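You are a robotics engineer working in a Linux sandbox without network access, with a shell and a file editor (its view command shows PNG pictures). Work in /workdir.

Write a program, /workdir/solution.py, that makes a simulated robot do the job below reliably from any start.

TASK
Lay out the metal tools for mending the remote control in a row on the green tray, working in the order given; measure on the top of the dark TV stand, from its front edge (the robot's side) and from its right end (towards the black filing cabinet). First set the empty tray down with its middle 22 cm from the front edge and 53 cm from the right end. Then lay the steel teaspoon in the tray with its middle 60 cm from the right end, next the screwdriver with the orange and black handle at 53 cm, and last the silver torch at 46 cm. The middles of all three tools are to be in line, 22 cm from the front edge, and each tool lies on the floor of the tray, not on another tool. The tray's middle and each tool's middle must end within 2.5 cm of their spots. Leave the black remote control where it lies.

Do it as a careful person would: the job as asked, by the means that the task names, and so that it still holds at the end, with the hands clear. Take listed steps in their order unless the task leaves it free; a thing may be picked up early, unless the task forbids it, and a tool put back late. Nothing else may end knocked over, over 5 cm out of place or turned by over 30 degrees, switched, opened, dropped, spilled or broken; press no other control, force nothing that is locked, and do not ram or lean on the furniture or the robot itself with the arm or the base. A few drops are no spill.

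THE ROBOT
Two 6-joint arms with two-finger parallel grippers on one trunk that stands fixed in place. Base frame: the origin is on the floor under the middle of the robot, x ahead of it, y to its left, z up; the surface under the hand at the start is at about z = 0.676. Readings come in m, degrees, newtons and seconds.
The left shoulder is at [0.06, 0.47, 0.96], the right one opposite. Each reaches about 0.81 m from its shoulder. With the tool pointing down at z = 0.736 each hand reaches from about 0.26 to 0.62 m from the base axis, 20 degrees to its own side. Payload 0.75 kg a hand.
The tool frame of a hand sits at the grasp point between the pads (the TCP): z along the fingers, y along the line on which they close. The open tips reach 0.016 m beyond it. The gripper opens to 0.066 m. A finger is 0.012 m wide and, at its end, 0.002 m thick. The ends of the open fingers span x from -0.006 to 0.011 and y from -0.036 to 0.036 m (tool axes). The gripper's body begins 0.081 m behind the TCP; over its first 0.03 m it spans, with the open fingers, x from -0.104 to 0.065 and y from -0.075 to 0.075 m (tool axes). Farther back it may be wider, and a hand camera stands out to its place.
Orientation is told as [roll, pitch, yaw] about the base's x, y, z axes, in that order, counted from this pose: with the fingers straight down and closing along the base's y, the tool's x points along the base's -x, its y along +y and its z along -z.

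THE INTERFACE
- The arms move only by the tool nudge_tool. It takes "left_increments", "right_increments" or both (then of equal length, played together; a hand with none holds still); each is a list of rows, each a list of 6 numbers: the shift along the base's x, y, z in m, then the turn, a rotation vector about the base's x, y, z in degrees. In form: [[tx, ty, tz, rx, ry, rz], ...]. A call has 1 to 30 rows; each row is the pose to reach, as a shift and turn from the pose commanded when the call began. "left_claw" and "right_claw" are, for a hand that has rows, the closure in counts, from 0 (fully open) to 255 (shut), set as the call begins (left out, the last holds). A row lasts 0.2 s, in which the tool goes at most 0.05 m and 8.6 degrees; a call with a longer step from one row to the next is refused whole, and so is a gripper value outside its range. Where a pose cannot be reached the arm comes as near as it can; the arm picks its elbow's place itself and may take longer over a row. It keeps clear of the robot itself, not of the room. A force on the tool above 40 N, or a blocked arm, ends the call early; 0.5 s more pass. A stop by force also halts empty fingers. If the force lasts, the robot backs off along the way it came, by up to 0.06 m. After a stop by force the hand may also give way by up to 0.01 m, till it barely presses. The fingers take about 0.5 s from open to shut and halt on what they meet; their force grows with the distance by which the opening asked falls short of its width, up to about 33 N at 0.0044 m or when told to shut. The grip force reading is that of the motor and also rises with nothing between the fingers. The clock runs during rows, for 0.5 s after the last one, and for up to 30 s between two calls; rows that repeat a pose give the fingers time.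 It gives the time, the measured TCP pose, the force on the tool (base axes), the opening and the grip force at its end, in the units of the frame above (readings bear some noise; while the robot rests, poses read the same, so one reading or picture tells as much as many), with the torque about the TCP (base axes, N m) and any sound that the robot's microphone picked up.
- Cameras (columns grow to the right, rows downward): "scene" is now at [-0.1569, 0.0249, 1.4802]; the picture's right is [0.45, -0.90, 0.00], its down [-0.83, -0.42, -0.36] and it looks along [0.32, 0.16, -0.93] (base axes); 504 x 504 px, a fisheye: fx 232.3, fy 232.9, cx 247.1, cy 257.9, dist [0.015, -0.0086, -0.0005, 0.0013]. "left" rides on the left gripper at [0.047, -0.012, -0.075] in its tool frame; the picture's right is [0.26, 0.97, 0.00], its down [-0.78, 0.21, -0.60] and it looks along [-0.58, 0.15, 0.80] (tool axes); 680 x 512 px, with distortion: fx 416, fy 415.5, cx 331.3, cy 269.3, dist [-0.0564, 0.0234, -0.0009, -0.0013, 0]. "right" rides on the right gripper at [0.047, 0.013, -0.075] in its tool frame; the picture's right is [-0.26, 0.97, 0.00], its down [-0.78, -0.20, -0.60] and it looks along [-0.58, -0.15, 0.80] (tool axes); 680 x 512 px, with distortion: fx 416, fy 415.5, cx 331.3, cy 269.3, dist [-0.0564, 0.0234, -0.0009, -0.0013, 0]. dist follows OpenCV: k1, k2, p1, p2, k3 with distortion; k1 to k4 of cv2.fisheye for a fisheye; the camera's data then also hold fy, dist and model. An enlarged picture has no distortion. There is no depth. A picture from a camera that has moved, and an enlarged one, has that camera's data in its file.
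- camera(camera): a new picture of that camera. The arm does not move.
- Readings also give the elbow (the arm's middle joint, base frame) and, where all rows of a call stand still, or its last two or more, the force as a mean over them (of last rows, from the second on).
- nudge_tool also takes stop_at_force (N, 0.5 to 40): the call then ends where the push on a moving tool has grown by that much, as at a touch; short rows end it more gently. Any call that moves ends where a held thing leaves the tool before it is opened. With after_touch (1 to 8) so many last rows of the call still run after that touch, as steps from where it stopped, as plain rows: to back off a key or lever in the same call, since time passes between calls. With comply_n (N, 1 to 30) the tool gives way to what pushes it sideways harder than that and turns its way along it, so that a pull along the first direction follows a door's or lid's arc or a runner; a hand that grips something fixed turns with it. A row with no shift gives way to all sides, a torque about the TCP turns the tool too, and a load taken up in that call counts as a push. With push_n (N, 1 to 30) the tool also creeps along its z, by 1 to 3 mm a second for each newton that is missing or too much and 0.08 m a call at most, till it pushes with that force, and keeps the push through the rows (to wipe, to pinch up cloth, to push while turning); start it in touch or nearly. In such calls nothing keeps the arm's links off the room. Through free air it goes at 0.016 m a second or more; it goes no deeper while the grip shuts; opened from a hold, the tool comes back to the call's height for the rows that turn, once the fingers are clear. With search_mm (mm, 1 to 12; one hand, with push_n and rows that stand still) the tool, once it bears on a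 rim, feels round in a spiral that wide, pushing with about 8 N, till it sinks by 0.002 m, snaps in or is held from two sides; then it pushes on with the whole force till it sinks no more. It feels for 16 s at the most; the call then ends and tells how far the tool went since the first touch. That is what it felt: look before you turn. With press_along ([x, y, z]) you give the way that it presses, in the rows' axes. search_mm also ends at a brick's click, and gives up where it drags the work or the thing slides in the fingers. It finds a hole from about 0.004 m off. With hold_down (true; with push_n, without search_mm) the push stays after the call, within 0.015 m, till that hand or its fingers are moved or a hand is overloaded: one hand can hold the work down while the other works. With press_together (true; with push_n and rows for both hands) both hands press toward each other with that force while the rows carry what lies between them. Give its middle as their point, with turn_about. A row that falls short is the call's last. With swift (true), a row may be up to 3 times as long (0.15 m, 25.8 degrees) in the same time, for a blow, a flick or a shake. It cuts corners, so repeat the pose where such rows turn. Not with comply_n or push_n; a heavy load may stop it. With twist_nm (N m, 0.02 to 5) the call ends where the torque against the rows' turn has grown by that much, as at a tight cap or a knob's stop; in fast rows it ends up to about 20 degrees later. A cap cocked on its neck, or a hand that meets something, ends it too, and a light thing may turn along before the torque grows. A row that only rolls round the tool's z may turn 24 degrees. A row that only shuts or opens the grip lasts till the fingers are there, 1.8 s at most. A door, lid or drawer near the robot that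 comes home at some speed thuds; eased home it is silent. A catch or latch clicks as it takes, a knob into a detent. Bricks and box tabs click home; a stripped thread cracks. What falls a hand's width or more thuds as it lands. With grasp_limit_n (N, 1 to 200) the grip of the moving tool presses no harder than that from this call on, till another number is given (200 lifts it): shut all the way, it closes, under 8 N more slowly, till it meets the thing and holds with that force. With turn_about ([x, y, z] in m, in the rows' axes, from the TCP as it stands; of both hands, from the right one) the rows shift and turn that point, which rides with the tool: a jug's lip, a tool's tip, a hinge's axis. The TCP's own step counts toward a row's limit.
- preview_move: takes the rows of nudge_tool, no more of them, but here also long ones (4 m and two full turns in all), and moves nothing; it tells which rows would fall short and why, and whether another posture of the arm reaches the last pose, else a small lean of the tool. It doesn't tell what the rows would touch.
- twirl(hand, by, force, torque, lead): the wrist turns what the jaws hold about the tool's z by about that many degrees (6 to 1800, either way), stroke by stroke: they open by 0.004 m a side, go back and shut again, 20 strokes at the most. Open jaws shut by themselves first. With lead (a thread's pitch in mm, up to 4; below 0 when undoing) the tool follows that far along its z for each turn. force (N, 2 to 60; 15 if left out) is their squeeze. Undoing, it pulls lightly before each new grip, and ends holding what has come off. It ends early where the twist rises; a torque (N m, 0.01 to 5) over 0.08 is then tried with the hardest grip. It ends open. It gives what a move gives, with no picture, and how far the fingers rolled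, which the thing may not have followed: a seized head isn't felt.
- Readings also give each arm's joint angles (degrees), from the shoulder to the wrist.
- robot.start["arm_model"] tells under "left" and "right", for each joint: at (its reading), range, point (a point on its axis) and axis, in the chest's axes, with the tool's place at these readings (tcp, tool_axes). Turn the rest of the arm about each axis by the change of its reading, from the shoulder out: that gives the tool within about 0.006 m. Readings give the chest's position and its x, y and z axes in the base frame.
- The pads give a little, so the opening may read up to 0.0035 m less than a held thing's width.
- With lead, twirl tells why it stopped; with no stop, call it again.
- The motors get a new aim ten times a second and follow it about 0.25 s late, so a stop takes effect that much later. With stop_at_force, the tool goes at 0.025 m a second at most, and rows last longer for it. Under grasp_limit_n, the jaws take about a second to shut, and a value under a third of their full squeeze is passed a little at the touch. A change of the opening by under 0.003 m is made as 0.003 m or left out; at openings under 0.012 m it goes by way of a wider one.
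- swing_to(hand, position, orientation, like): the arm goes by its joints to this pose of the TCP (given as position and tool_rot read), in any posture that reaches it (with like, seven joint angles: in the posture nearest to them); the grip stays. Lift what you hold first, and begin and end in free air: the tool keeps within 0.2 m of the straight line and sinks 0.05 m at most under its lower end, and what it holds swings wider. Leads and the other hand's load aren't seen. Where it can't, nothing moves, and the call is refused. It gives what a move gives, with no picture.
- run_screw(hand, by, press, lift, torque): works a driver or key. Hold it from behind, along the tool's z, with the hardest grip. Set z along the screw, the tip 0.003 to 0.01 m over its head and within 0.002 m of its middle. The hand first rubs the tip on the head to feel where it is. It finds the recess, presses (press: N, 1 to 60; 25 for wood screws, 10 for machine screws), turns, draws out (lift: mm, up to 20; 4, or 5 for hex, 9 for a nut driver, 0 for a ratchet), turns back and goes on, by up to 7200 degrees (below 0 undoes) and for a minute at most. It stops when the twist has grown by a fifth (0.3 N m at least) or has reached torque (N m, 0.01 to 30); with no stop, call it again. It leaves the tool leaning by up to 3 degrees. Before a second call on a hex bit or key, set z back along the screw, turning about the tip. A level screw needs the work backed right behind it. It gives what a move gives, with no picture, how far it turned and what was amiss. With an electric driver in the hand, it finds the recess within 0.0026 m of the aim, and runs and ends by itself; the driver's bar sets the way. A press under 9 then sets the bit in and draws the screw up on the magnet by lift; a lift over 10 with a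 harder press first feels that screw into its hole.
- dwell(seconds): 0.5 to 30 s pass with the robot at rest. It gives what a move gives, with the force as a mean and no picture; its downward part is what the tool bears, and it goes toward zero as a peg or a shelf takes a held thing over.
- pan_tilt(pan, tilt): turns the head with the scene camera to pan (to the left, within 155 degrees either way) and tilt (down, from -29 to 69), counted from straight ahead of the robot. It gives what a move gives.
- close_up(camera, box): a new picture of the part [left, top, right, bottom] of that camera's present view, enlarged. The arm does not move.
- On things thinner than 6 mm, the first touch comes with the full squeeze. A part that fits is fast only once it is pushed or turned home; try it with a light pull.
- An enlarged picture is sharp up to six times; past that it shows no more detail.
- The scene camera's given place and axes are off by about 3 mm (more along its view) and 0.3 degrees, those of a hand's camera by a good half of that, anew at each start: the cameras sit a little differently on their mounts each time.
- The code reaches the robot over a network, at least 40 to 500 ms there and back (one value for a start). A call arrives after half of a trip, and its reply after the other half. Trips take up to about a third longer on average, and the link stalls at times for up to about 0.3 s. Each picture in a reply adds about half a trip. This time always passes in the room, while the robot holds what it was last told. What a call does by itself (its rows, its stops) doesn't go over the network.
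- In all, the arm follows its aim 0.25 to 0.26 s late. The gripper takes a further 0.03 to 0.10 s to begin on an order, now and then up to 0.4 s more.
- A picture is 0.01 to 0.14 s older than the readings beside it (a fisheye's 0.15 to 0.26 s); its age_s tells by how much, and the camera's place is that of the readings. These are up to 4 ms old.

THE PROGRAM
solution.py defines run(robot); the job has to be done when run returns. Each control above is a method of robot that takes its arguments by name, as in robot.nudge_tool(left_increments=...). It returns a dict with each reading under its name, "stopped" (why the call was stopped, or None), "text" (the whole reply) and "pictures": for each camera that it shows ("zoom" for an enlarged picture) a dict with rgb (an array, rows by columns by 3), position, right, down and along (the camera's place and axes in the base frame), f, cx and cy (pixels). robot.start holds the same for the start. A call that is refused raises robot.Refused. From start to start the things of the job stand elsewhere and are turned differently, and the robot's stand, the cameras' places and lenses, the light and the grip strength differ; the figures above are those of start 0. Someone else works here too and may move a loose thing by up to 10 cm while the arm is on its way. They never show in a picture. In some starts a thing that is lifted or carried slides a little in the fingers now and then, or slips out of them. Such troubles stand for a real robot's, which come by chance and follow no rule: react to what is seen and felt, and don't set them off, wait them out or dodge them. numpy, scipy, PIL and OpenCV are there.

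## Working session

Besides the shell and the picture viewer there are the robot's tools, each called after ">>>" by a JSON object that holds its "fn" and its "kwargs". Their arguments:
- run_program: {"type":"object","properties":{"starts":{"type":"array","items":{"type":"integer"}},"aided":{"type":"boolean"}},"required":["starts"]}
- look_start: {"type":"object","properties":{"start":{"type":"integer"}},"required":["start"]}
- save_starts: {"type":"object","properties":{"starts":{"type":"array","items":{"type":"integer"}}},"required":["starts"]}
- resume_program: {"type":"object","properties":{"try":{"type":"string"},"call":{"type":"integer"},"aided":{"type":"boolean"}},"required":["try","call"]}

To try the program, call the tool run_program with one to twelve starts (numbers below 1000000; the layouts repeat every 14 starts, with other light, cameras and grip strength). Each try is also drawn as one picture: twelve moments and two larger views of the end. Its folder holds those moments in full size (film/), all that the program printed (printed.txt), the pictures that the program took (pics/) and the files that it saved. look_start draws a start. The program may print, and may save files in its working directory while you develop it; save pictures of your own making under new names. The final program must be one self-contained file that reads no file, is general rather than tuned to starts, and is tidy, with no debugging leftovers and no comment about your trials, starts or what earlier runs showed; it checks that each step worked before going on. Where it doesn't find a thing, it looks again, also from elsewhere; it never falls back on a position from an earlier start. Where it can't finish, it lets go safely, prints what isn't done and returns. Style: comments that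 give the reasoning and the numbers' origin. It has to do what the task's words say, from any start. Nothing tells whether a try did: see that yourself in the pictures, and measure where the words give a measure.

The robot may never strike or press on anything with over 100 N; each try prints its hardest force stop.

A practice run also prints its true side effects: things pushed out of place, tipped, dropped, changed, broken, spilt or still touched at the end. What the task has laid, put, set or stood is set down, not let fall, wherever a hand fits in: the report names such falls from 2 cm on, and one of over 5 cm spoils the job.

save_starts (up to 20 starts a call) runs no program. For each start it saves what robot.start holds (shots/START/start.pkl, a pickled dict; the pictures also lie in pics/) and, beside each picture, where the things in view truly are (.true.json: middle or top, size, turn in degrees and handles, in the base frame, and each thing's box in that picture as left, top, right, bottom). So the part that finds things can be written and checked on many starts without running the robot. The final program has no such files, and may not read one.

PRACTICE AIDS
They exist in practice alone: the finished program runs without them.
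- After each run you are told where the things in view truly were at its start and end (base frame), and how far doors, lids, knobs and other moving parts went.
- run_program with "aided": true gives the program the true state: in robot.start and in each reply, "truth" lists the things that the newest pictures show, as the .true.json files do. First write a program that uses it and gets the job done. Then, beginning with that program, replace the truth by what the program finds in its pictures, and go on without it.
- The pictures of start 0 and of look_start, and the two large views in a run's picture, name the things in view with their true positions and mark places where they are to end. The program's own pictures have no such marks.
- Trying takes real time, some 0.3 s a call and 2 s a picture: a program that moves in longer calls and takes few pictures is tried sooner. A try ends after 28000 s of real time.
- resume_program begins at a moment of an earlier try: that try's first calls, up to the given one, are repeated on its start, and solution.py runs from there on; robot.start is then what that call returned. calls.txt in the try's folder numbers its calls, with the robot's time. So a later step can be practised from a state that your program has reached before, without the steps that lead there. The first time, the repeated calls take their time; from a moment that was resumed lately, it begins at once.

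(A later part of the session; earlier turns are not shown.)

```bash
cd /workdir && cat src/c_*.py src/d_*.py
```

```text
# ---------------------------------------------------------------- seeing

def tones_of(view):
    """Log brightness of the red channel, which is low on both wood and tray, and greenness."""
    r, g, b = cv2.split(cv2.GaussianBlur(view.rgb.astype(np.float32), (0, 0), 0.8))
    return cv2.merge([np.log(r + 25), np.clip(2.5 * (g - (r + b) / 2) / (g + 20), 0, 1.2)])


def rigid(points, centre):
    """How points shift with a small shift and turn about a centre: one 3 x 6 matrix each."""
    return np.concatenate([np.tile(np.eye(3), (len(points), 1, 1)), turning(points - centre)], axis=2)


def match(view, outline, motion, doubt, tries=600):
    """Lay outlines on a picture's edges. Their points shift by motion @ x, and x has the prior
    covariance doubt. Gives x, its covariance and each point's agreement (0 to 1, NaN if unseen)."""
    points, tangents, weights = outline
    tones, prior = tones_of(view), np.linalg.inv(doubt)

    def normals(at):
        along = unit(view.project(at + 1e-4 * tangents) - view.project(at))
        return np.stack([-along[:, 1], along[:, 0]], axis=1)

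    def refine(x):
        for span in (14, 9, 6, 4, 4):
            at = points + motion @ x
            pixels, outward = view.project(at), normals(at)
            seen = view.shows(pixels + 3 * outward) & view.shows(pixels - 3 * outward)
            gradient = np.stack([((view.project(at + 1e-5 * axis) - pixels) * outward).sum(1) / 1e-5
                                 for axis in np.eye(3)], axis=1)
            blur = 0.8 + 0.6 * MM * np.linalg.norm(gradient, axis=1)   # pixels plus the shapes' error
            offsets = np.arange(-span - 1, span + 1.1, 0.5) * np.maximum(blur / 1.5, 1)[:, None]
            line = pixels[:, None] + offsets[..., None] * outward[:, None]
            beside = 1.5 * (outward[:, None, ::-1] * [1, -1])
            profile = (sum(sample(tones, line + k * beside) for k in (-1, 0, 1)) * weights[:, None]).sum(-1) / 3
            drop = (profile[:, :-4] - profile[:, 4:]) * view.shows(line[:, 2:-2])
            best = np.argmax(drop * np.exp(-np.linspace(-1, 1, drop.shape[1]) ** 2), axis=1)
            rows = np.arange(len(best))
            strength = np.maximum(drop[rows, best], 0) ** 2
            strength = seen * strength / (strength + 0.12 ** 2)
            jacobian = np.einsum('ni,nik->nk', gradient, motion)
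            wanted = offsets[rows, best + 2] + jacobian @ x
            for _ in range(3):
                miss = (wanted - jacobian @ x) / blur
                trust = strength / (1 + (miss / max(1.5, span / 3)) ** 2) ** 2 / (2 * blur) ** 2
                information = prior + jacobian.T @ (jacobian * trust[:, None])
                x = np.linalg.solve(information, jacobian.T @ (trust * wanted))
        agreement = strength / (1 + ((wanted - jacobian @ x) / blur / 1.5) ** 2)
        return x, np.linalg.inv(information), np.where(seen, agreement, np.nan)

    # Random draws from the prior, ranked on a blurred picture, give the starts for the fine fit.
    draws = np.random.default_rng(0).standard_normal((tries, len(doubt))) @ np.linalg.cholesky(doubt).T
    soft, outward = cv2.GaussianBlur(tones, (0, 0), 3), normals(points)[::2]
    pixels = view.project(points[::2] + np.einsum('nik,tk->tni', motion[::2], draws))
    drop = ((sample(soft, pixels - 6 * outward) - sample(soft, pixels + 6 * outward)) * weights[::2]).sum(-1)
    scores = (np.clip(drop, -0.2, 0.5) * view.shows(pixels - 6 * outward) * view.shows(pixels + 6 * outward)).sum(1)
    fits = [refine(x) for x in [np.zeros(len(doubt)), *draws[np.argsort(-scores)[:tries // 200]]]]
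    return max(fits, key=lambda one: np.nansum(one[2]) - 1.5 * one[0] @ prior @ one[0])


def share(agreement, least=12):
    """The mean agreement of the points in view; NaN if too few are."""
    seen = agreement[~np.isnan(agreement)]
    return seen.mean() if len(seen) >= least else np.nan


def fit(view, thing, ways, pivot):
    """Move a thing until its outline fits; gives it and the agreement. Each column of ways is a
    shift and turn about the pivot that it may well have made."""
    for scale, tries in ((1, 600), (0.3, 1)):
        outline = thing.outline(view.p)
        x, _, agreement = match(view, outline, rigid(outline[0], pivot) @ ways * scale, np.eye(ways.shape[1]), tries)
        thing = thing.moved(ways @ x * scale, pivot)
    return thing, np.nan_to_num(share(agreement))


def refit(view, thing, shift, turn):
    """Fit a thing by sliding it over its ground."""
    return fit(view, thing, np.diag([shift, shift, 0, 0, 0, turn])[:, [0, 1, 5]], thing.p)


def ground(point, tray):
    """The height of what a thing at this point lies on."""
    return TOP + TRAY_FLOOR * bool(tray and np.all(np.abs(tray.local(point)[:2]) < TRAY_HALF))


def refit_fallen(view, thing, tray):
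    """A tool that has fallen may lean on the tray's rim or another tool, one end on the ground."""
    fits = []
    for pitch in np.arange(-30, 31, 6) * DEG:
        guess = Thing(thing.shape, thing.p, thing.yaw)
        foot = guess.placed(0.85 * thing.shape.rings[-1, 0] * [np.sign(pitch), 0, 0])
        guess = guess.moved(np.r_[0, 0, ground(foot, tray) - TOP, pitch * guess.R[:, 1]], foot)
        guess.p[:2] = view.p[:2] + (thing.p - view.p)[:2] * (view.p - guess.p)[2] / (view.p - thing.p)[2]
        guess, agreement = refit(view, guess, 10 * MM, 6 * DEG)
        fits.append((agreement - 0.04 * (abs(pitch) > DEG) - 0.1 * abs(pitch), guess, agreement))
    return max(fits, key=lambda one: one[0])[1:]


CELL = 2.5 * MM
GRID = np.stack(np.meshgrid(np.arange(0.12, 0.90, CELL), np.arange(-0.75, 0.65, CELL), indexing='ij'), axis=-1)


def from_above(view, image, z):
    """An image redrawn on GRID at height z; zero where the view does not show it."""
    pixels = view.project(np.dstack([GRID, np.full(GRID.shape[:2], z)]))
    return cv2.GaussianBlur(sample(image.astype(np.float32), pixels) * view.shows(pixels), (0, 0), 0.7)


def search(layers, yaws, count):
    """Slide and turn a template over maps from above. Layers are (map, probes), a probe being
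    (x, y, weight). Gives the best distinct (score, xy, yaw)."""
    found = []
    for yaw in yaws:
        score = 0
        for layer, probes in layers:
            cells = np.rint(probes[:, :2] @ rot(yaw * UP)[:2, :2].T / CELL).astype(int)
            low = np.minimum(cells.min(0), 0)
            kernel = np.zeros(np.maximum(cells.max(0), 0) - low + 1, np.float32)
            np.add.at(kernel, tuple((cells - low).T), probes[:, 2])
            score = score + cv2.filter2D(layer, -1, kernel, anchor=(int(-low[1]), int(-low[0])),
                                         borderType=cv2.BORDER_CONSTANT)
        cell = np.unravel_index(np.argmax(score), score.shape)
        found.append((float(score[cell]), GRID[cell], yaw))
    distinct = []
    for one in sorted(found, key=lambda one: -one[0]):
        if all(np.linalg.norm(one[1] - xy) > 0.05 or abs(wrap(one[2] - yaw)) > 40 * DEG for _, xy, yaw in distinct):
            distinct.append(one)
    return distinct[:count]


def probes(points, weight):
    points = np.reshape(points, (-1, 2))
    return np.c_[points, np.full(len(points), weight / max(len(points), 1))]


def patch(xs, ys):
    return [(x, y) for x in xs for y in ys]


def find_stand(view):
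    """The far right corner: dark inside, the bright wall behind and beside it."""
    band, back, side = np.arange(5, 35, 5) * MM, np.arange(0.01, 0.85, 0.01), -np.arange(0.01, 0.12, 0.005)
    template = np.vstack([probes(patch(band, back), 0.5), probes(patch(-band, back), -0.5),
                          probes(patch(side, -band), 0.5), probes(patch(side, band), -0.5)])
    bright = tones_of(view)[..., 0]
    layer = from_above(view, bright - np.median(bright[view.clear > 0]), TOP)
    (score, xy, yaw), = search([(layer, template)], np.arange(-20, 21, 1.5) * DEG, 1)
    stand, agreement = refit(view, Stand(xy, yaw), 5 * MM, 0.7 * DEG)
    return stand if score > 0.4 and agreement > 0.45 else None


def cover(view, points, grow=0):
    """The pixels inside the convex hull of some points."""
    mask = np.zeros(view.clear.shape, np.uint8)
    ahead = points[(points - view.p) @ view.R[:, 2] > 5 * MM]
    if len(ahead):
        cv2.fillConvexPoly(mask, cv2.convexHull(np.rint(view.project(ahead)).astype(np.int32)), 1)
    return cv2.dilate(mask, np.ones((2 * grow + 1, 2 * grow + 1), np.uint8)) > 0


def top_of(view, stand):
    """The pixels that show the stand's top, or what lies on it."""
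    rim = [(x, y) for x in np.linspace(0.003, STAND_DEPTH - 0.003, 30) for y in np.linspace(0.003, STAND_LENGTH, 60)]
    return cover(view, np.array([stand.spot(*at) for at in rim])) & (view.clear > 0)


def find_tray(view, stand):
    green = from_above(view, tones_of(view)[..., 1] * top_of(view, stand), TOP + 0.02) > 0.45
    count, labels, stats, _ = cv2.connectedComponentsWithStats(green.astype(np.uint8))
    if count < 2 or stats[1:, cv2.CC_STAT_AREA].max() * CELL ** 2 < np.prod(TRAY_HALF):
        return None
    cells = GRID[labels == 1 + np.argmax(stats[1:, cv2.CC_STAT_AREA])]
    xy, _, angle = cv2.minAreaRect(cells.astype(np.float32))
    tray, agreement = max((refit(view, Thing(TRAY, xy, (angle + extra) * DEG), 12 * MM, 3 * DEG) for extra in (0, 90)),
                          key=lambda one: one[1])
    return tray if agreement > 0.5 else None


def tool_templates(shape):
    """Probes for the metal map and the orange map: each colour where the tool has it, and
    neither beside the tool, beyond its ends or on its dark parts."""
    places, widths = shape.rings[:, 0, 0], shape.rings[:, 0, 1]
    s = np.arange(places[0] + 3 * MM, places[-1] - 2 * MM, 3 * MM)
    w, tone = np.interp(s, places, widths), shape.tones[np.searchsorted(places, s) - 1]

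    def inside(kind):
        return [(a, k * b) for a, b, t in zip(s, w, tone) if tuple(t) == kind for k in (-0.6, 0, 0.6)]

    around = [(a, k * (1.25 * b + 5 * MM)) for a, b in zip(s, w) for k in (-1, 1)]
    ends = patch([places[0] - 12 * MM, places[-1] + 12 * MM], [-3 * MM, 0, 3 * MM])
    part = 0.4 if inside(ORANGE) else 1.0
    return (np.vstack([probes(inside(METAL), part), probes(around, -part), probes(ends, -0.3 * part)]),
            np.vstack([probes(inside(ORANGE), 1 - part), probes(around + inside(DARK) + inside(METAL), -1)]))


def find_things(view, stand, known, fallen=()):
    """Add to the known things those others that the view shows."""
    things = dict(known)
    tray = things.get(TRAY) or find_tray(view, stand)
    if tray:
        things[TRAY] = tray
    free, tones = top_of(view, stand), tones_of(view)
    if not free.any():
        return things

    def above_surroundings(image):
        image = np.where(free, image - np.median(image[free]), 0)
        coded = np.clip(128 + 100 * image, 0, 255).astype(np.uint8)
        return image - (cv2.medianBlur(coded, 101) - 128.0) / 100

    r, g, b = cv2.split(cv2.GaussianBlur(view.rgb.astype(np.float32), (0, 0), 0.8) + 15)
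    not_green = np.clip(1 - 1.5 * tones[..., 1], 0, 1)
    lit = np.clip(above_surroundings(tones[..., 0]) / 0.55, 0, 1) * not_green
    orange = lit * np.clip((np.log(r / b) - 0.45) / 0.3, 0, 1)
    for shape in (SCREWDRIVER, TORCH, SPOON):   # the most distinct first; what is found is blanked
        if shape not in things:
            z = TOP + shape.surface[:, 2].mean() + 3 * MM
            maps = [from_above(view, image * free, z) for image in (lit - orange, orange)]
            fits = []
            for score, xy, yaw in search(list(zip(maps, tool_templates(shape))), np.arange(0, 360, 5) * DEG, 3):
                start = Thing(shape, xy, yaw, ground(np.r_[xy, TOP], tray))
                if shape in fallen and score > 0.25:
                    thing, agreement = refit_fallen(view, start, tray)
                else:
                    thing, agreement = refit(view, start, 6 * MM, 2.5 * DEG)
                fits.append((score + agreement, score, thing))
            total, score, thing = max(fits, key=lambda one: one[0])
            if score > 0.35 and total > 0.8:
                things[shape] = thing
        if shape in things:
            free = free & ~cover(view, things[shape].surface, 2)
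    if REMOTE not in things:
        # The remote is as dark as the wood, but grey instead of brown, and has one red key.
        grey = np.clip(-above_surroundings(np.log(r / b)) / 0.12, 0, 1) * not_green
        red = lit * np.clip((np.log(r / g) - 0.4) / 0.3, 0, 1)
        along = np.arange(-80, 81, 5) * MM
        body = np.vstack([probes(patch(along, np.arange(-18, 19, 6) * MM), 0.7),
                          probes(patch(along, [-0.033, 0.033]) + patch([-0.1, 0.1], along[13:20]), -0.7)])
        key = probes(patch([0.069, 0.072, 0.075], [0.008, 0.011, 0.014]), 0.4)
        layers = [(from_above(view, image * free, TOP + 0.017), template) for image, template in ((grey, body), (red, key))]
        (score, xy, yaw), = search(layers, np.arange(0, 360, 5) * DEG, 1)
        if score > 0.35:
            things[REMOTE] = Thing(REMOTE, xy, yaw)
    return things


def stitched(views):
    """Enlargements of one picture share its place and axes, so they join into one wide view."""
    wide = copy.copy(views[0])
    wide.f = np.mean([view.f for view in views], axis=0)
    corners = np.array([(corner - view.centre) / view.f * wide.f
                        for view in views for corner in (np.zeros(2), np.array(view.clear.shape[::-1]))])
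    wide.centre = -corners.min(0)
    size = tuple(int(n) for n in corners.max(0) + wide.centre)
    wide.rgb, wide.clear = np.zeros((*size[::-1], 3), np.uint8), np.zeros(size[::-1], np.uint8)
    for view in views:
        scale = wide.f / view.f
        warp = np.c_[np.diag(scale), wide.centre - scale * view.centre]
        inside = cv2.warpAffine(view.clear, warp, size, flags=cv2.INTER_NEAREST) > 0
        wide.rgb[inside] = cv2.warpAffine(view.rgb, warp, size, borderMode=cv2.BORDER_REPLICATE)[inside]
        wide.clear[inside] = 1
    return wide


# ---------------------------------------------------------------- the arms

FULL_OPENING = 0.066
# Out of the head camera's sight of the top; the left hand also keeps off the exercise ball.
PARKING = {'left': np.array([0.24, 0.38, 1.05]), 'right': np.array([0.26, -0.44, 1.05])}
# A finger's cross-sections from the tip up: z, x from and to, y from and to beyond the opening.
FINGER = np.array([[16, -3, 11, 0, 2], [-45, -28, 26, 3, 23], [-56, -28, 28, 4, 26]]) * MM
# How far friction holds each joint back from its aim, and how far the shoulder sags per metre of
# reach, as aims and readings differ.
FRICTION_LAG = np.array([0.15, 1.15, 0.5, 0.1, 0.22, 0.12]) * DEG
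SAG_PER_REACH = np.array([0, -3.1, -0.5, 0, 0, 0]) * DEG
# Spread of the errors between read and true pose: six joint zeros, lean of the arm's foot, shift
# and turn against the head camera's frame, shift and turn of the hand camera on its mount.
ERROR_SPREAD = np.r_[np.array([0.7, 0.3, 0.4, 3.0, 1.3, 2.5]) * DEG, [0.6 * DEG] * 3,
                     [5.2 * MM] * 3, [0.45 * DEG] * 3, [1.8 * MM] * 3, [0.2 * DEG] * 3]
# What those errors leave unexplained from one picture to the next.
ERROR_DRIFT = np.r_[np.zeros(9), [1.0 * MM] * 3, [0.15 * DEG] * 3, np.zeros(6)]


def fingers(opening):
    """The corners of both fingers in tool axes, by finger and cross-section."""
    return np.array([[[(x, side * (opening / 2 + y), z) for x in xs for y in ys]
                      for z, xs, ys in zip(FINGER[:, 0], FINGER[:, 1:3], FINGER[:, 3:])] for side in (1, -1)])


class Arm:
    """One arm. Poses (p, R) are true ones, in the frame that the head camera measures in."""

    def __init__(self, robot, side):
        self.robot, self.side = robot, side
        self.sign = 1 if side == 'left' else -1
        model, chest = robot.start['arm_model'][side], np.array(robot.start['chest position'])
        self.joints = [i for i, (low, high) in enumerate(model['range']) if high > low]
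        self.home = np.radians(model['at'])[self.joints]
        self.limits = np.radians(model['range'])[self.joints]
        self.pivots = np.array(model['point'])[self.joints] + chest
        self.axes = unit(np.array(model['axis'])[self.joints])
        self.tool = np.array(model['tcp']) + chest, squared_up(model['tool_axes'])
        self.shoulder = self.pivots[1]
        self.error, self.doubt = np.zeros(len(ERROR_SPREAD)), np.diag(ERROR_SPREAD ** 2)
        self.lag, self.sag, self.way = FRICTION_LAG.copy(), np.zeros(6), np.zeros(6)
        self.read(robot.start)
        self.aim = p, R = self.reading
        camera = View(robot.start['pictures'][side])
        self.mount = (camera.p - p) @ R, R.T @ camera.R

    def read(self, reply):
        self.opening = reply[self.side + '_opening']
        self.q = np.radians(reply[self.side + '_joint angles'])[self.joints]
        self.note(np.array(reply[self.side + '_position']), from_rpy(reply[self.side + '_tool_rot']))

    def note(self, p, R):
        """Take in a reading of the tool's pose, which is finer than that of the joints."""
        at, facing, jacobian = self.chain(self.q)
        self.reading, self.q = (p, R), self.q + self.correction(jacobian, p - at, R @ facing.T)

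    @staticmethod
    def correction(jacobian, shift, turn):
        return np.linalg.solve(jacobian.T @ jacobian + 1e-5 * np.eye(6), jacobian.T @ np.r_[shift, rotvec(turn)])

    def chain(self, q):
        """The tool's pose by the arm model, and its Jacobian."""
        R, shift, pivots, axes = np.eye(3), np.zeros(3), [], []
        for pivot, axis, angle in zip(self.pivots, self.axes, q - self.home):
            pivots.append(R @ pivot + shift)
            axes.append(R @ axis)
            R = R @ rot(axis * angle)
            shift = pivots[-1] - R @ pivot
        p = R @ self.tool[0] + shift
        return p, R @ self.tool[1], np.vstack([np.cross(axes, p - np.array(pivots)).T, np.transpose(axes)])

    def true_pose(self, q):
        """The tool's pose with the errors learnt so far, and its Jacobian."""
        zeros, lean, shift, turn = np.split(self.error[:15], [6, 9, 12])
        p, R, jacobian = self.chain(q + zeros)
        return self.shoulder + rot(lean) @ (p - self.shoulder) + shift, rot(turn + lean) @ R, jacobian

    @property
    def pose(self):
        return self.true_pose(self.q)[:2]

    def solve(self, p, R, q=None):
        """Joint angles for a pose, near q or else with the elbow up; None if out of reach."""
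        if q is None:
            q = self.home.copy()
            out, out_home = p - self.shoulder, self.tool[0] - self.shoulder
            swing = wrap(np.arctan2(out[1], out[0]) - np.arctan2(out_home[1], out_home[0]))
            twist = R @ self.tool[1].T
            q[0] += swing * self.axes[0, 2]
            q[5] += (np.arctan2(twist[1, 0] - twist[0, 1], twist[0, 0] + twist[1, 1]) - swing) * self.axes[5, 2]
            q[5] = wrap(q[5])
        for _ in range(30):
            at, facing, jacobian = self.true_pose(q)
            if max(np.abs(p - at).max(), np.abs(R - facing).max()) < 1e-4:
                return q
            step = self.correction(jacobian, p - at, R @ facing.T)
            q = q + step * min(1, 0.3 / np.abs(step).max())
        return None

    def route(self, start, p, R, step):
        """Joint angles along a straight line from the angles start to a pose, one set a row."""
        p0, R0, _ = self.true_pose(start)
        end = self.solve(p, R)
        if end is None:
            raise Setback(f'the {self.side} hand cannot reach its next pose')
        # The turn about the vertical goes the way round that keeps the wrist inside its range.
        _, _, z, w = Rotation.from_matrix(R @ R0.T).as_quat()
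        rough = (end - start)[[0, 5]] @ self.axes[[0, 5], 2]
        twist = rough + wrap(2 * np.arctan2(z, w) - rough)
        lean = rotvec(rot(-twist * UP) @ R @ R0.T)
        rows = max(np.linalg.norm(p - p0) / step, (abs(twist) + np.linalg.norm(lean)) / (6 * DEG), 1)
        route = [start]
        for t in np.linspace(0, 1, int(np.ceil(rows)) + 1)[1:]:
            route.append(self.solve(p0 + t * (p - p0), rot(t * twist * UP) @ rot(t * lean) @ R0, route[-1]))
            if route[-1] is None or np.any((route[-1] < self.limits[:, 0]) | (route[-1] > self.limits[:, 1])):
                raise Setback(f'the way of the {self.side} hand leaves its reach')
        return route[1:]

    def play(self, poses, **options):
        """Send poses of the arm model as rows, in as many calls as they need."""
        steps, (p0, R0) = [], self.aim
        for p, R in poses:   # a row may go 50 mm and 8.6 degrees
            turn = rotvec(R @ R0.T)
            parts = int(max(np.linalg.norm(p - p0) / 0.045, np.linalg.norm(turn) / (8 * DEG))) + 1
            steps += [(p0 + t * (p - p0), rot(t * turn) @ R0) for t in np.arange(1, parts + 1) / parts]
            p0, R0 = p, R
        for first in range(0, len(steps), 20):   # 20 rows turn less than half a turn
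            batch, (p0, R0) = steps[first:first + 20], self.aim
            rows = [np.r_[p - p0, rotvec(R @ R0.T) / DEG].tolist() for p, R in batch]
            reply = self.robot.nudge_tool(**{self.side + '_increments': rows}, **options)
            self.read(reply)
            self.aim = batch[-1]
            if reply['stopped']:
                self.aim, self.way = self.reading, np.zeros(6)
                raise Setback(f'the {self.side} arm stopped: {reply["stopped"]}')

    def move(self, p, R, step=0.025, free=True):
        """Go straight to a pose. Each joint is aimed ahead by its lag, in the way that it turns;
        a move through free air also shows how large lag and sag are at present."""
        before, turned_at, poses = self.way, self.q, []
        for q in self.route(self.q, p, R, step):
            clear_way = np.abs(q - turned_at) > 0.08 * DEG   # less is not worth a reversal
            self.way = np.where(clear_way, np.sign(q - turned_at), self.way)
            turned_at = np.where(clear_way, q, turned_at)
            sag = self.sag + SAG_PER_REACH * np.linalg.norm((self.chain(q)[0] - self.shoulder)[:2])
            poses.append(self.chain(q + sag + self.way * self.lag)[:2])
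        self.play(poses + poses[-1:])
        if free:
            short = 0.7 * np.clip(q - self.q, -1.5 * DEG, 1.5 * DEG)   # a part of it is chance
            by_lag = np.where(self.way * before < 0, 0.4 * short, 0)
            self.lag = np.clip(self.lag + self.way * by_lag, 0.5 * FRICTION_LAG, 1.6 * FRICTION_LAG)
            self.sag = np.clip(self.sag + short - by_lag, -3 * DEG, 3 * DEG)
        return p - self.pose[0]

    def settle(self, p, R, within=2 * MM, step=0.025):
        """Move, and repeat while the hand rests too far from the pose."""
        for _ in range(4):
            miss = self.move(p, R, step)
            if np.linalg.norm(miss) < within:
                return
        if np.linalg.norm(miss) > within + 6 * MM:
            raise Setback(f'the {self.side} hand stays {np.linalg.norm(miss) / MM:.0f} mm short')

    def grip(self, opening):
        claw = int(np.clip(round(255 * (1 - opening / FULL_OPENING)), 0, 255))
        self.play([self.aim] * 4, **{self.side + '_claw': claw})

    def park(self):
        """Go out of the head camera's way. After swing_to the aim is known exactly, as it is not
        at the start or after a stop."""
        place = PARKING[self.side]
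        try:
            self.move(place, DOWN, step=0.035, free=False)
        except Setback as trouble:
            print(trouble)
        self.read(self.robot.swing_to(hand=self.side, position=place.tolist(), orientation=[0, 0, 0]))
        self.aim, self.way = (place, DOWN), np.zeros(6)

    def picture(self):
        """The hand camera's picture, with the fingers blanked."""
        view = View(self.robot.camera(camera=self.side)['pictures'][self.side])
        R = view.R @ self.mount[1].T
        p = view.p - R @ self.mount[0]
        self.note(p, R)
        for finger in fingers(self.opening) @ R.T + p:
            view.clear[cover(view, np.linspace(finger[:-1], finger[1:], 8).reshape(-1, 3), 12)] = 0
        return self.posed(view)

    def posed(self, view):
        """The picture with its camera where the errors learnt so far put it."""
        view, (p, R) = copy.copy(view), self.pose
        view.p = p + R @ (self.mount[0] + self.error[15:18])
        view.R = R @ rot(self.error[18:]) @ self.mount[1]
        return view

    def effect(self, point):
        """How a point of the hand shifts and turns with each of the errors."""
        p, R, jacobian = self.true_pose(self.q)
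        at_tool = np.c_[jacobian, np.vstack([turning(p - self.shoulder), np.eye(3)]), np.eye(6)]
        return np.c_[np.vstack([rigid(point[None], p)[0], np.eye(6)[3:]]) @ at_tool, np.kron(np.eye(2), R)]

    def calibrate(self, view, things):
        """Match a hand picture against things at known places and learn the arm's errors from it,
        as a Kalman filter does. Gives each thing as the picture places it, with its agreement."""
        self.doubt = self.doubt + np.diag(ERROR_DRIFT ** 2)
        for first in (True, False):
            view = self.posed(view)
            effect = self.effect(view.p)
            outlines = [thing.outline(view.p) for thing in things]
            outline = [np.concatenate(part) for part in zip(*outlines)]
            owner = np.repeat(np.arange(len(things)), [len(points) for points, _, _ in outlines])
            # Besides the camera, each thing may move by the little that its place is unsure.
            motion = np.concatenate([-rigid(outline[0], view.p)] + [
                rigid(outline[0], thing.p)[..., [0, 1, 2, 5]] * (owner == i)[:, None, None]
                for i, thing in enumerate(things)], axis=2)
            doubt = np.diag(np.r_[np.zeros(6), *[
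                (3 * MM, 3 * MM, 0.7 * MM, 1.2 * DEG) if thing.shape in TOOLS else
                (1.5 * MM, 1.5 * MM, 0.7 * MM, 0.15 * DEG) for thing in things]] ** 2)
            doubt[:6, :6] = expected = effect @ self.doubt @ effect.T
            unsure = np.trace(expected[3:, 3:]) > (2 * DEG) ** 2
            x, left, agreement = match(view, outline, motion, doubt, 3000 if unsure and first else 600)
            shares = [share(agreement[owner == i]) for i in range(len(things))]
            if np.nansum(agreement) < 15 or not np.nanmax(shares + [0]) > 0.45:
                return [(thing, np.minimum(part, 0)) for thing, part in zip(things, shares)]
            gain = self.doubt @ effect.T @ np.linalg.inv(expected)
            self.error = self.error + gain @ x[:6]
            if np.linalg.norm(x[3:6]) < 2 * DEG:   # a larger turn is fitted again from where it led
                break
        self.doubt = self.doubt - gain @ (expected - left[:6, :6]) @ gain.T
        return [(thing.moved(np.array([dx, dy, 0, 0, 0, turn])), part)
                for thing, (dx, dy, _, turn), part in zip(things, x[6:].reshape(-1, 4), shares)]
```

```bash
cd /workdir && cat src/e_*.py
```

```text
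# ---------------------------------------------------------------- choosing how to hold and where to put

LINK, HAND = 0.303, 0.2      # upper arm or forearm; wrist to grasp point (from the arm model)
LONGEST_REACH = 0.58         # elbow bent by 34 degrees; straighter, friction alone trips the force stop
STEEPEST_ARM = 77 * DEG      # upper arm from the vertical, 4 degrees short of its limit
LEAST_WRIST_BEND = 14 * DEG  # a straight wrist lines up two joints, which then swing wildly
DECK_EDGE, DECK_TOP = 0.19, 0.85   # the robot's deck, with a margin
DECK_SHADOW = 0.27           # nearer than this the head camera does not see the stand
PAD_MIDDLE = 3.5 * MM        # along the tool's x
HOVER = 0.13                 # from this height the hand camera sees a whole tool
CARRY = {TRAY: 0.04, SPOON: 0.065, SCREWDRIVER: 0.065, TORCH: 0.065}   # tools clear the 40 mm rim
PITCHES, ROLLS = range(-40, 41, 10), (0, -10, 10, -20, 20, -30, 30)
PLAIN = np.s_[:2 * len(PITCHES), :3]   # a tool's grips at its balance point, with little roll

Plan = collections.namedtuple('Plan', 'cost arm thing pick target place')


class Grip(collections.namedtuple('Grip', 'p R width cost row')):
    """The tool's pose in a thing's frame and the thing's width there; or a table of such."""

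    def at(self, index):
        return Grip(*(field[index] for field in self))

    def on(self, thing, height=0.0):
        """The tool's pose on a thing, drawn back along the fingers until it is so much higher."""
        R = thing.R @ self.R
        return thing.placed(self.p) + R[..., 2] * height / np.minimum(R[..., 2:, 2], -0.7), R


@functools.cache
def grips(shape):
    """The ways to hold a shape: a row for each place and pitch, a column for each roll.
    Pitch leans the hand along the thing or the tray's wall and gives reach. Roll leans it across;
    a tool just turns about its axis with that, so it may differ between taking and laying."""
    places = []   # (point, heading, width, the fingertips' height over the ground, cost)
    if shape is TRAY:   # held off the middle or by a short wall it sags more
        x, y = TRAY_HALF - TRAY_WALL / 2
        for side in (-1, 1):
            places += [([side * x, off * MM, 0.022], np.pi / 2, TRAY_WALL, 7 * MM, abs(off) / 7) for off in (0, -35, 35)]
            places += [([0, side * y, 0.022], 0, TRAY_WALL, 7 * MM, 3)]
    else:   # a deep grip is safer; a shallow one leaves the lower fingertip room to roll
        for along, cost in shape.grasps.items():
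            half, height = (np.interp(along * MM, shape.rings[:, 0, 0], shape.rings[:, 0, k]) for k in (1, 2))
            deep = 2.5 * MM if shape is SPOON else 5 * MM
            places += [([along * MM, 0, height], 0, 2 * half, lowest, cost + extra)
                       for lowest, extra in ((deep, 0), (max(deep, height - 6 * MM), 2))]
    table = []
    for (point, heading, width, lowest, cost), flip, pitch in itertools.product(places, (0, np.pi), PITCHES):
        leant = rot([0, pitch * DEG, 0]) @ DOWN
        tip = ((fingers(0)[0, 0] - [PAD_MIDDLE, 0, 0]) @ leant[2]).min()
        pad = np.array([PAD_MIDDLE, 0, (point[2] + tip - lowest) / leant[2, 2]])
        table.append([(point - R @ pad, R, width, cost + (pitch / 30) ** 4 + (roll / 10) ** 2, len(table))
                      for roll in (ROLLS[:1] if shape is TRAY else ROLLS)
                      for R in [rot((heading + flip) * UP) @ rot([roll * DEG, 0, 0]) @ leant]])
    return Grip(*(np.array([[entry[k] for entry in row] for row in table]) for k in range(5)))


@functools.cache
def hand_points():
    """Points on each shut finger, and on the gripper's body with its cameras, in tool axes."""
    corners = fingers(0)
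    levels = np.linspace(corners[:, 0], corners[:, 1], 13, axis=1)
    body = ([(x, y, -0.081) for x in (-0.035, 0, 0.035) for y in np.linspace(-0.075, 0.075, 7)]
            + [(x, y, z) for x, z in ((0.065, -0.065), (0.04, -0.06), (-0.125, -0.1)) for y in (-0.025, 0, 0.025)])
    return (*np.linspace(levels[..., :2, :], levels[..., 2:, :], 5, axis=1).reshape(2, -1, 3), np.array(body))


def clears_ball(stand, p, R):
    """Spheres about the fingers, the gripper's body and the wrist, each with 20 mm to spare."""
    ball = stand.spot(*BALL_SPOT) + BALL_RADIUS * UP
    return np.all([np.linalg.norm(p - back * R[..., 2] - ball, axis=-1) > BALL_RADIUS + radius
                   for back, radius in ((0, 0.06), (0.09, 0.14), (HAND, 0.11))], axis=0)


class Surroundings:
    """All that a hand has to keep clear of while it handles one shape."""

    def __init__(self, stand, things, shape):
        self.stand = stand
        others = [thing.surface for thing in things.values() if thing.shape is not shape]
        self.tree = cKDTree(np.vstack(others + [[0, 0, 0]]))

    def room(self, thing, grip):
        """How far each finger and the gripper's body are from all else when shut on a thing.
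        The fingers are tried nearer together, so that a slight overlap shows as less than zero."""
        (p, R), rooms = grip.on(thing), []
        tucked = np.minimum(grip.width / 2, 8 * MM)
        for part, side in zip(hand_points(), (1, -1, 0)):
            middle = p + side * R[..., 1] * (grip.width / 2 - tucked)[..., None]
            points = middle[..., None, :] + part @ R.swapaxes(-1, -2)
            room = self.tree.query(points, distance_upper_bound=0.04)[0].min(-1)
            height = points[..., 2].min(-1) - min(thing.p[2], TOP + TRAY_FLOOR)
            if side:   # on a rolled hand, the lower finger sinks as it opens
                to_ground = (height + MM) / np.maximum(-side * R[..., 2, 1], 0.01) - tucked
                room = np.minimum(np.where(room > 4 * MM, room - tucked, -np.inf), 2 * to_ground)
            else:
                room = np.where(np.minimum(room, height) > 8 * MM, np.minimum(room, height), -np.inf)
            barred = (self.stand.local(points)[..., 0] > 0.01) | (points[..., 0] < DECK_EDGE) & (points[..., 2] < DECK_TOP)
            rooms.append(np.where(barred.any(-1), -np.inf, np.minimum(room, 0.03)))   # the wall is just behind
        return np.array(rooms)

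    def costs(self, arm, thing, table):
        """The cost of each grip on a thing; infinite where it lacks reach or room."""
        p, R = table.on(thing)
        wrist = p - HAND * R[..., 2] - arm.shoulder
        reach = np.linalg.norm(wrist, axis=-1)
        slope, half_bend = np.arccos(wrist[..., 2] / reach), np.arccos(np.minimum(reach / (2 * LINK), 1))
        outward = (R[..., :2, 2] * unit(wrist[..., :2])).sum(-1)
        wrist_bend = np.pi - np.arctan2(outward, -R[..., 2, 2]) - slope - half_bend
        twist = np.abs(wrap(np.arctan2(R[..., 1, 1], R[..., 0, 1]) - np.pi / 2 - np.arctan2(wrist[..., 1], wrist[..., 0])))
        within = ((reach < LONGEST_REACH) & (slope - half_bend < STEEPEST_ARM) & (wrist_bend > LEAST_WRIST_BEND)
                  & (twist < 160 * DEG) & clears_ball(self.stand, p, R) & clears_ball(self.stand, *table.on(thing, HOVER)))
        room = np.full(within.shape, -np.inf)
        room[within] = self.room(thing, table.at(within)).min(0)
        # Each shortfall counts by its square, in units of what is barely worth avoiding.
        shortfalls = [(reach - 0.48) / 0.045, (reach - 0.555) / 0.006, twist / 2.5, (30 * DEG - wrist_bend) / (12 * DEG),
                      (28 * MM - room) / (9 * MM), (8 * MM - room) / (2.5 * MM)]
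        return np.where(room > -4 * MM, table.cost + (np.maximum(shortfalls, 0) ** 2).sum(0), np.inf)


def pairings(arm, table, thing, pick_costs, target, place_costs):
    """Plans that take a thing and lay it at a target with grips of the same row."""
    totals = pick_costs.min(1) + place_costs.min(1)
    return [Plan(totals[i], arm, thing, table.at((i, pick_costs[i].argmin())), target, table.at((i, place_costs[i].argmin())))
            for i in np.flatnonzero(np.isfinite(totals))]


def cheapest_picks(arm, around, thing, count):
    """The rows of grips with which a thing is taken most easily, and their costs."""
    costs = around.costs(arm, thing, grips(thing.shape))
    rows = [row for row in np.argsort(costs.min(1))[:count] if np.isfinite(costs[row].min())]
    return grips(thing.shape).at(rows), costs[rows]


def direct_plans(arms, around, thing, targets):
    return [plan for arm in arms for table, costs in [cheapest_picks(arm, around, thing, 60)] for target in targets
            for plan in pairings(arm, table, thing, costs, target, around.costs(arm, target, table))]


def is_sound(plan, stand):
    """Whether the whole way, from parking to parking, lies within the arm's reach and joint
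    ranges and clear of the ball."""
    arm, lift = plan.arm, CARRY[plan.thing.shape] * UP
    (a, A), (b, B), parking = plan.pick.on(plan.thing), plan.place.on(plan.target), (PARKING[arm.side], DOWN)
    way = [arm.solve(*parking)]
    try:
        for pose in (plan.pick.on(plan.thing, HOVER), (a, A), (a + lift, A), (b + lift, B), (b, B),
                     plan.place.on(plan.target, HOVER), parking):
            way += arm.route(way[-1], *pose, 0.04)
    except Setback:
        return False
    return (np.all((way > arm.limits[:, 0] + 3 * DEG) & (way < arm.limits[:, 1] - 3 * DEG))
            and all(clears_ball(stand, *arm.true_pose(q)[:2]) for q in way))


def inside(points, thing, margin):
    """Which points lie over a tray, grown by a margin."""
    return np.all(np.abs(thing.local(points)[..., :2]) < TRAY_HALF + margin, axis=-1)


def stopover_plans(arms, around, later, thing, goals, tray, keep_out):
    """Plans that lay a tool on a free spot, in the head camera's view and outside the tray
    places keep_out. Their costs include the way on from that spot to the tool's goal."""
    stand, shape = around.stand, thing.shape
    hull, plain = shape.surface[::len(shape.surface) // 60], grips(shape).at(PLAIN)
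    spots = []
    for front, right in patch(np.arange(0.04, STAND_DEPTH, 0.02), np.arange(0.1, 0.9, 0.03)):
        at = stand.spot(front, right)
        for quarter in range(4):
            spot = Thing(shape, at, stand.yaw + quarter * np.pi / 2, ground(at, tray))
            points = spot.placed(hull)
            if (stand.margin(points).min() > 0.025 and points[:, 0].min() > DECK_SHADOW
                    and np.linalg.norm(at - thing.p) > 0.02
                    and not any(inside(points, place, 0.025).any() for place in keep_out)
                    and around.tree.query(points, distance_upper_bound=0.02)[0].min() > 0.02):
                spots.append(spot)
    # Tried are the spots that both arms reach best, and those nearest to the tool.
    spots.sort(key=lambda spot: max(np.linalg.norm(spot.placed(plain.p.mean((0, 1))) - arm.shoulder) for arm in arms))
    spots = spots[:180] + sorted(spots[180:], key=lambda spot: np.linalg.norm(spot.p - thing.p))[:60]
    picks = {arm: cheapest_picks(arm, around, thing, 14) for arm in arms}
    ends = {arm: np.min([later.costs(arm, goal, plain) for goal in goals], axis=(0, 2)) for arm in arms}
    plans = []
    for spot in spots:
        takes = {arm: later.costs(arm, spot, plain).min(1) for arm in arms}
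        onward = min(np.minimum(takes[arm] + ends[arm], 2 * takes[arm] + 18).min() for arm in arms)   # or by one more stop
        plans += [plan._replace(cost=plan.cost + onward + 3)
                  for arm, (table, costs) in picks.items() if np.isfinite(onward) and len(costs)
                  for plan in pairings(arm, table, thing, costs, spot, around.costs(arm, spot, table))]
    return plans
```

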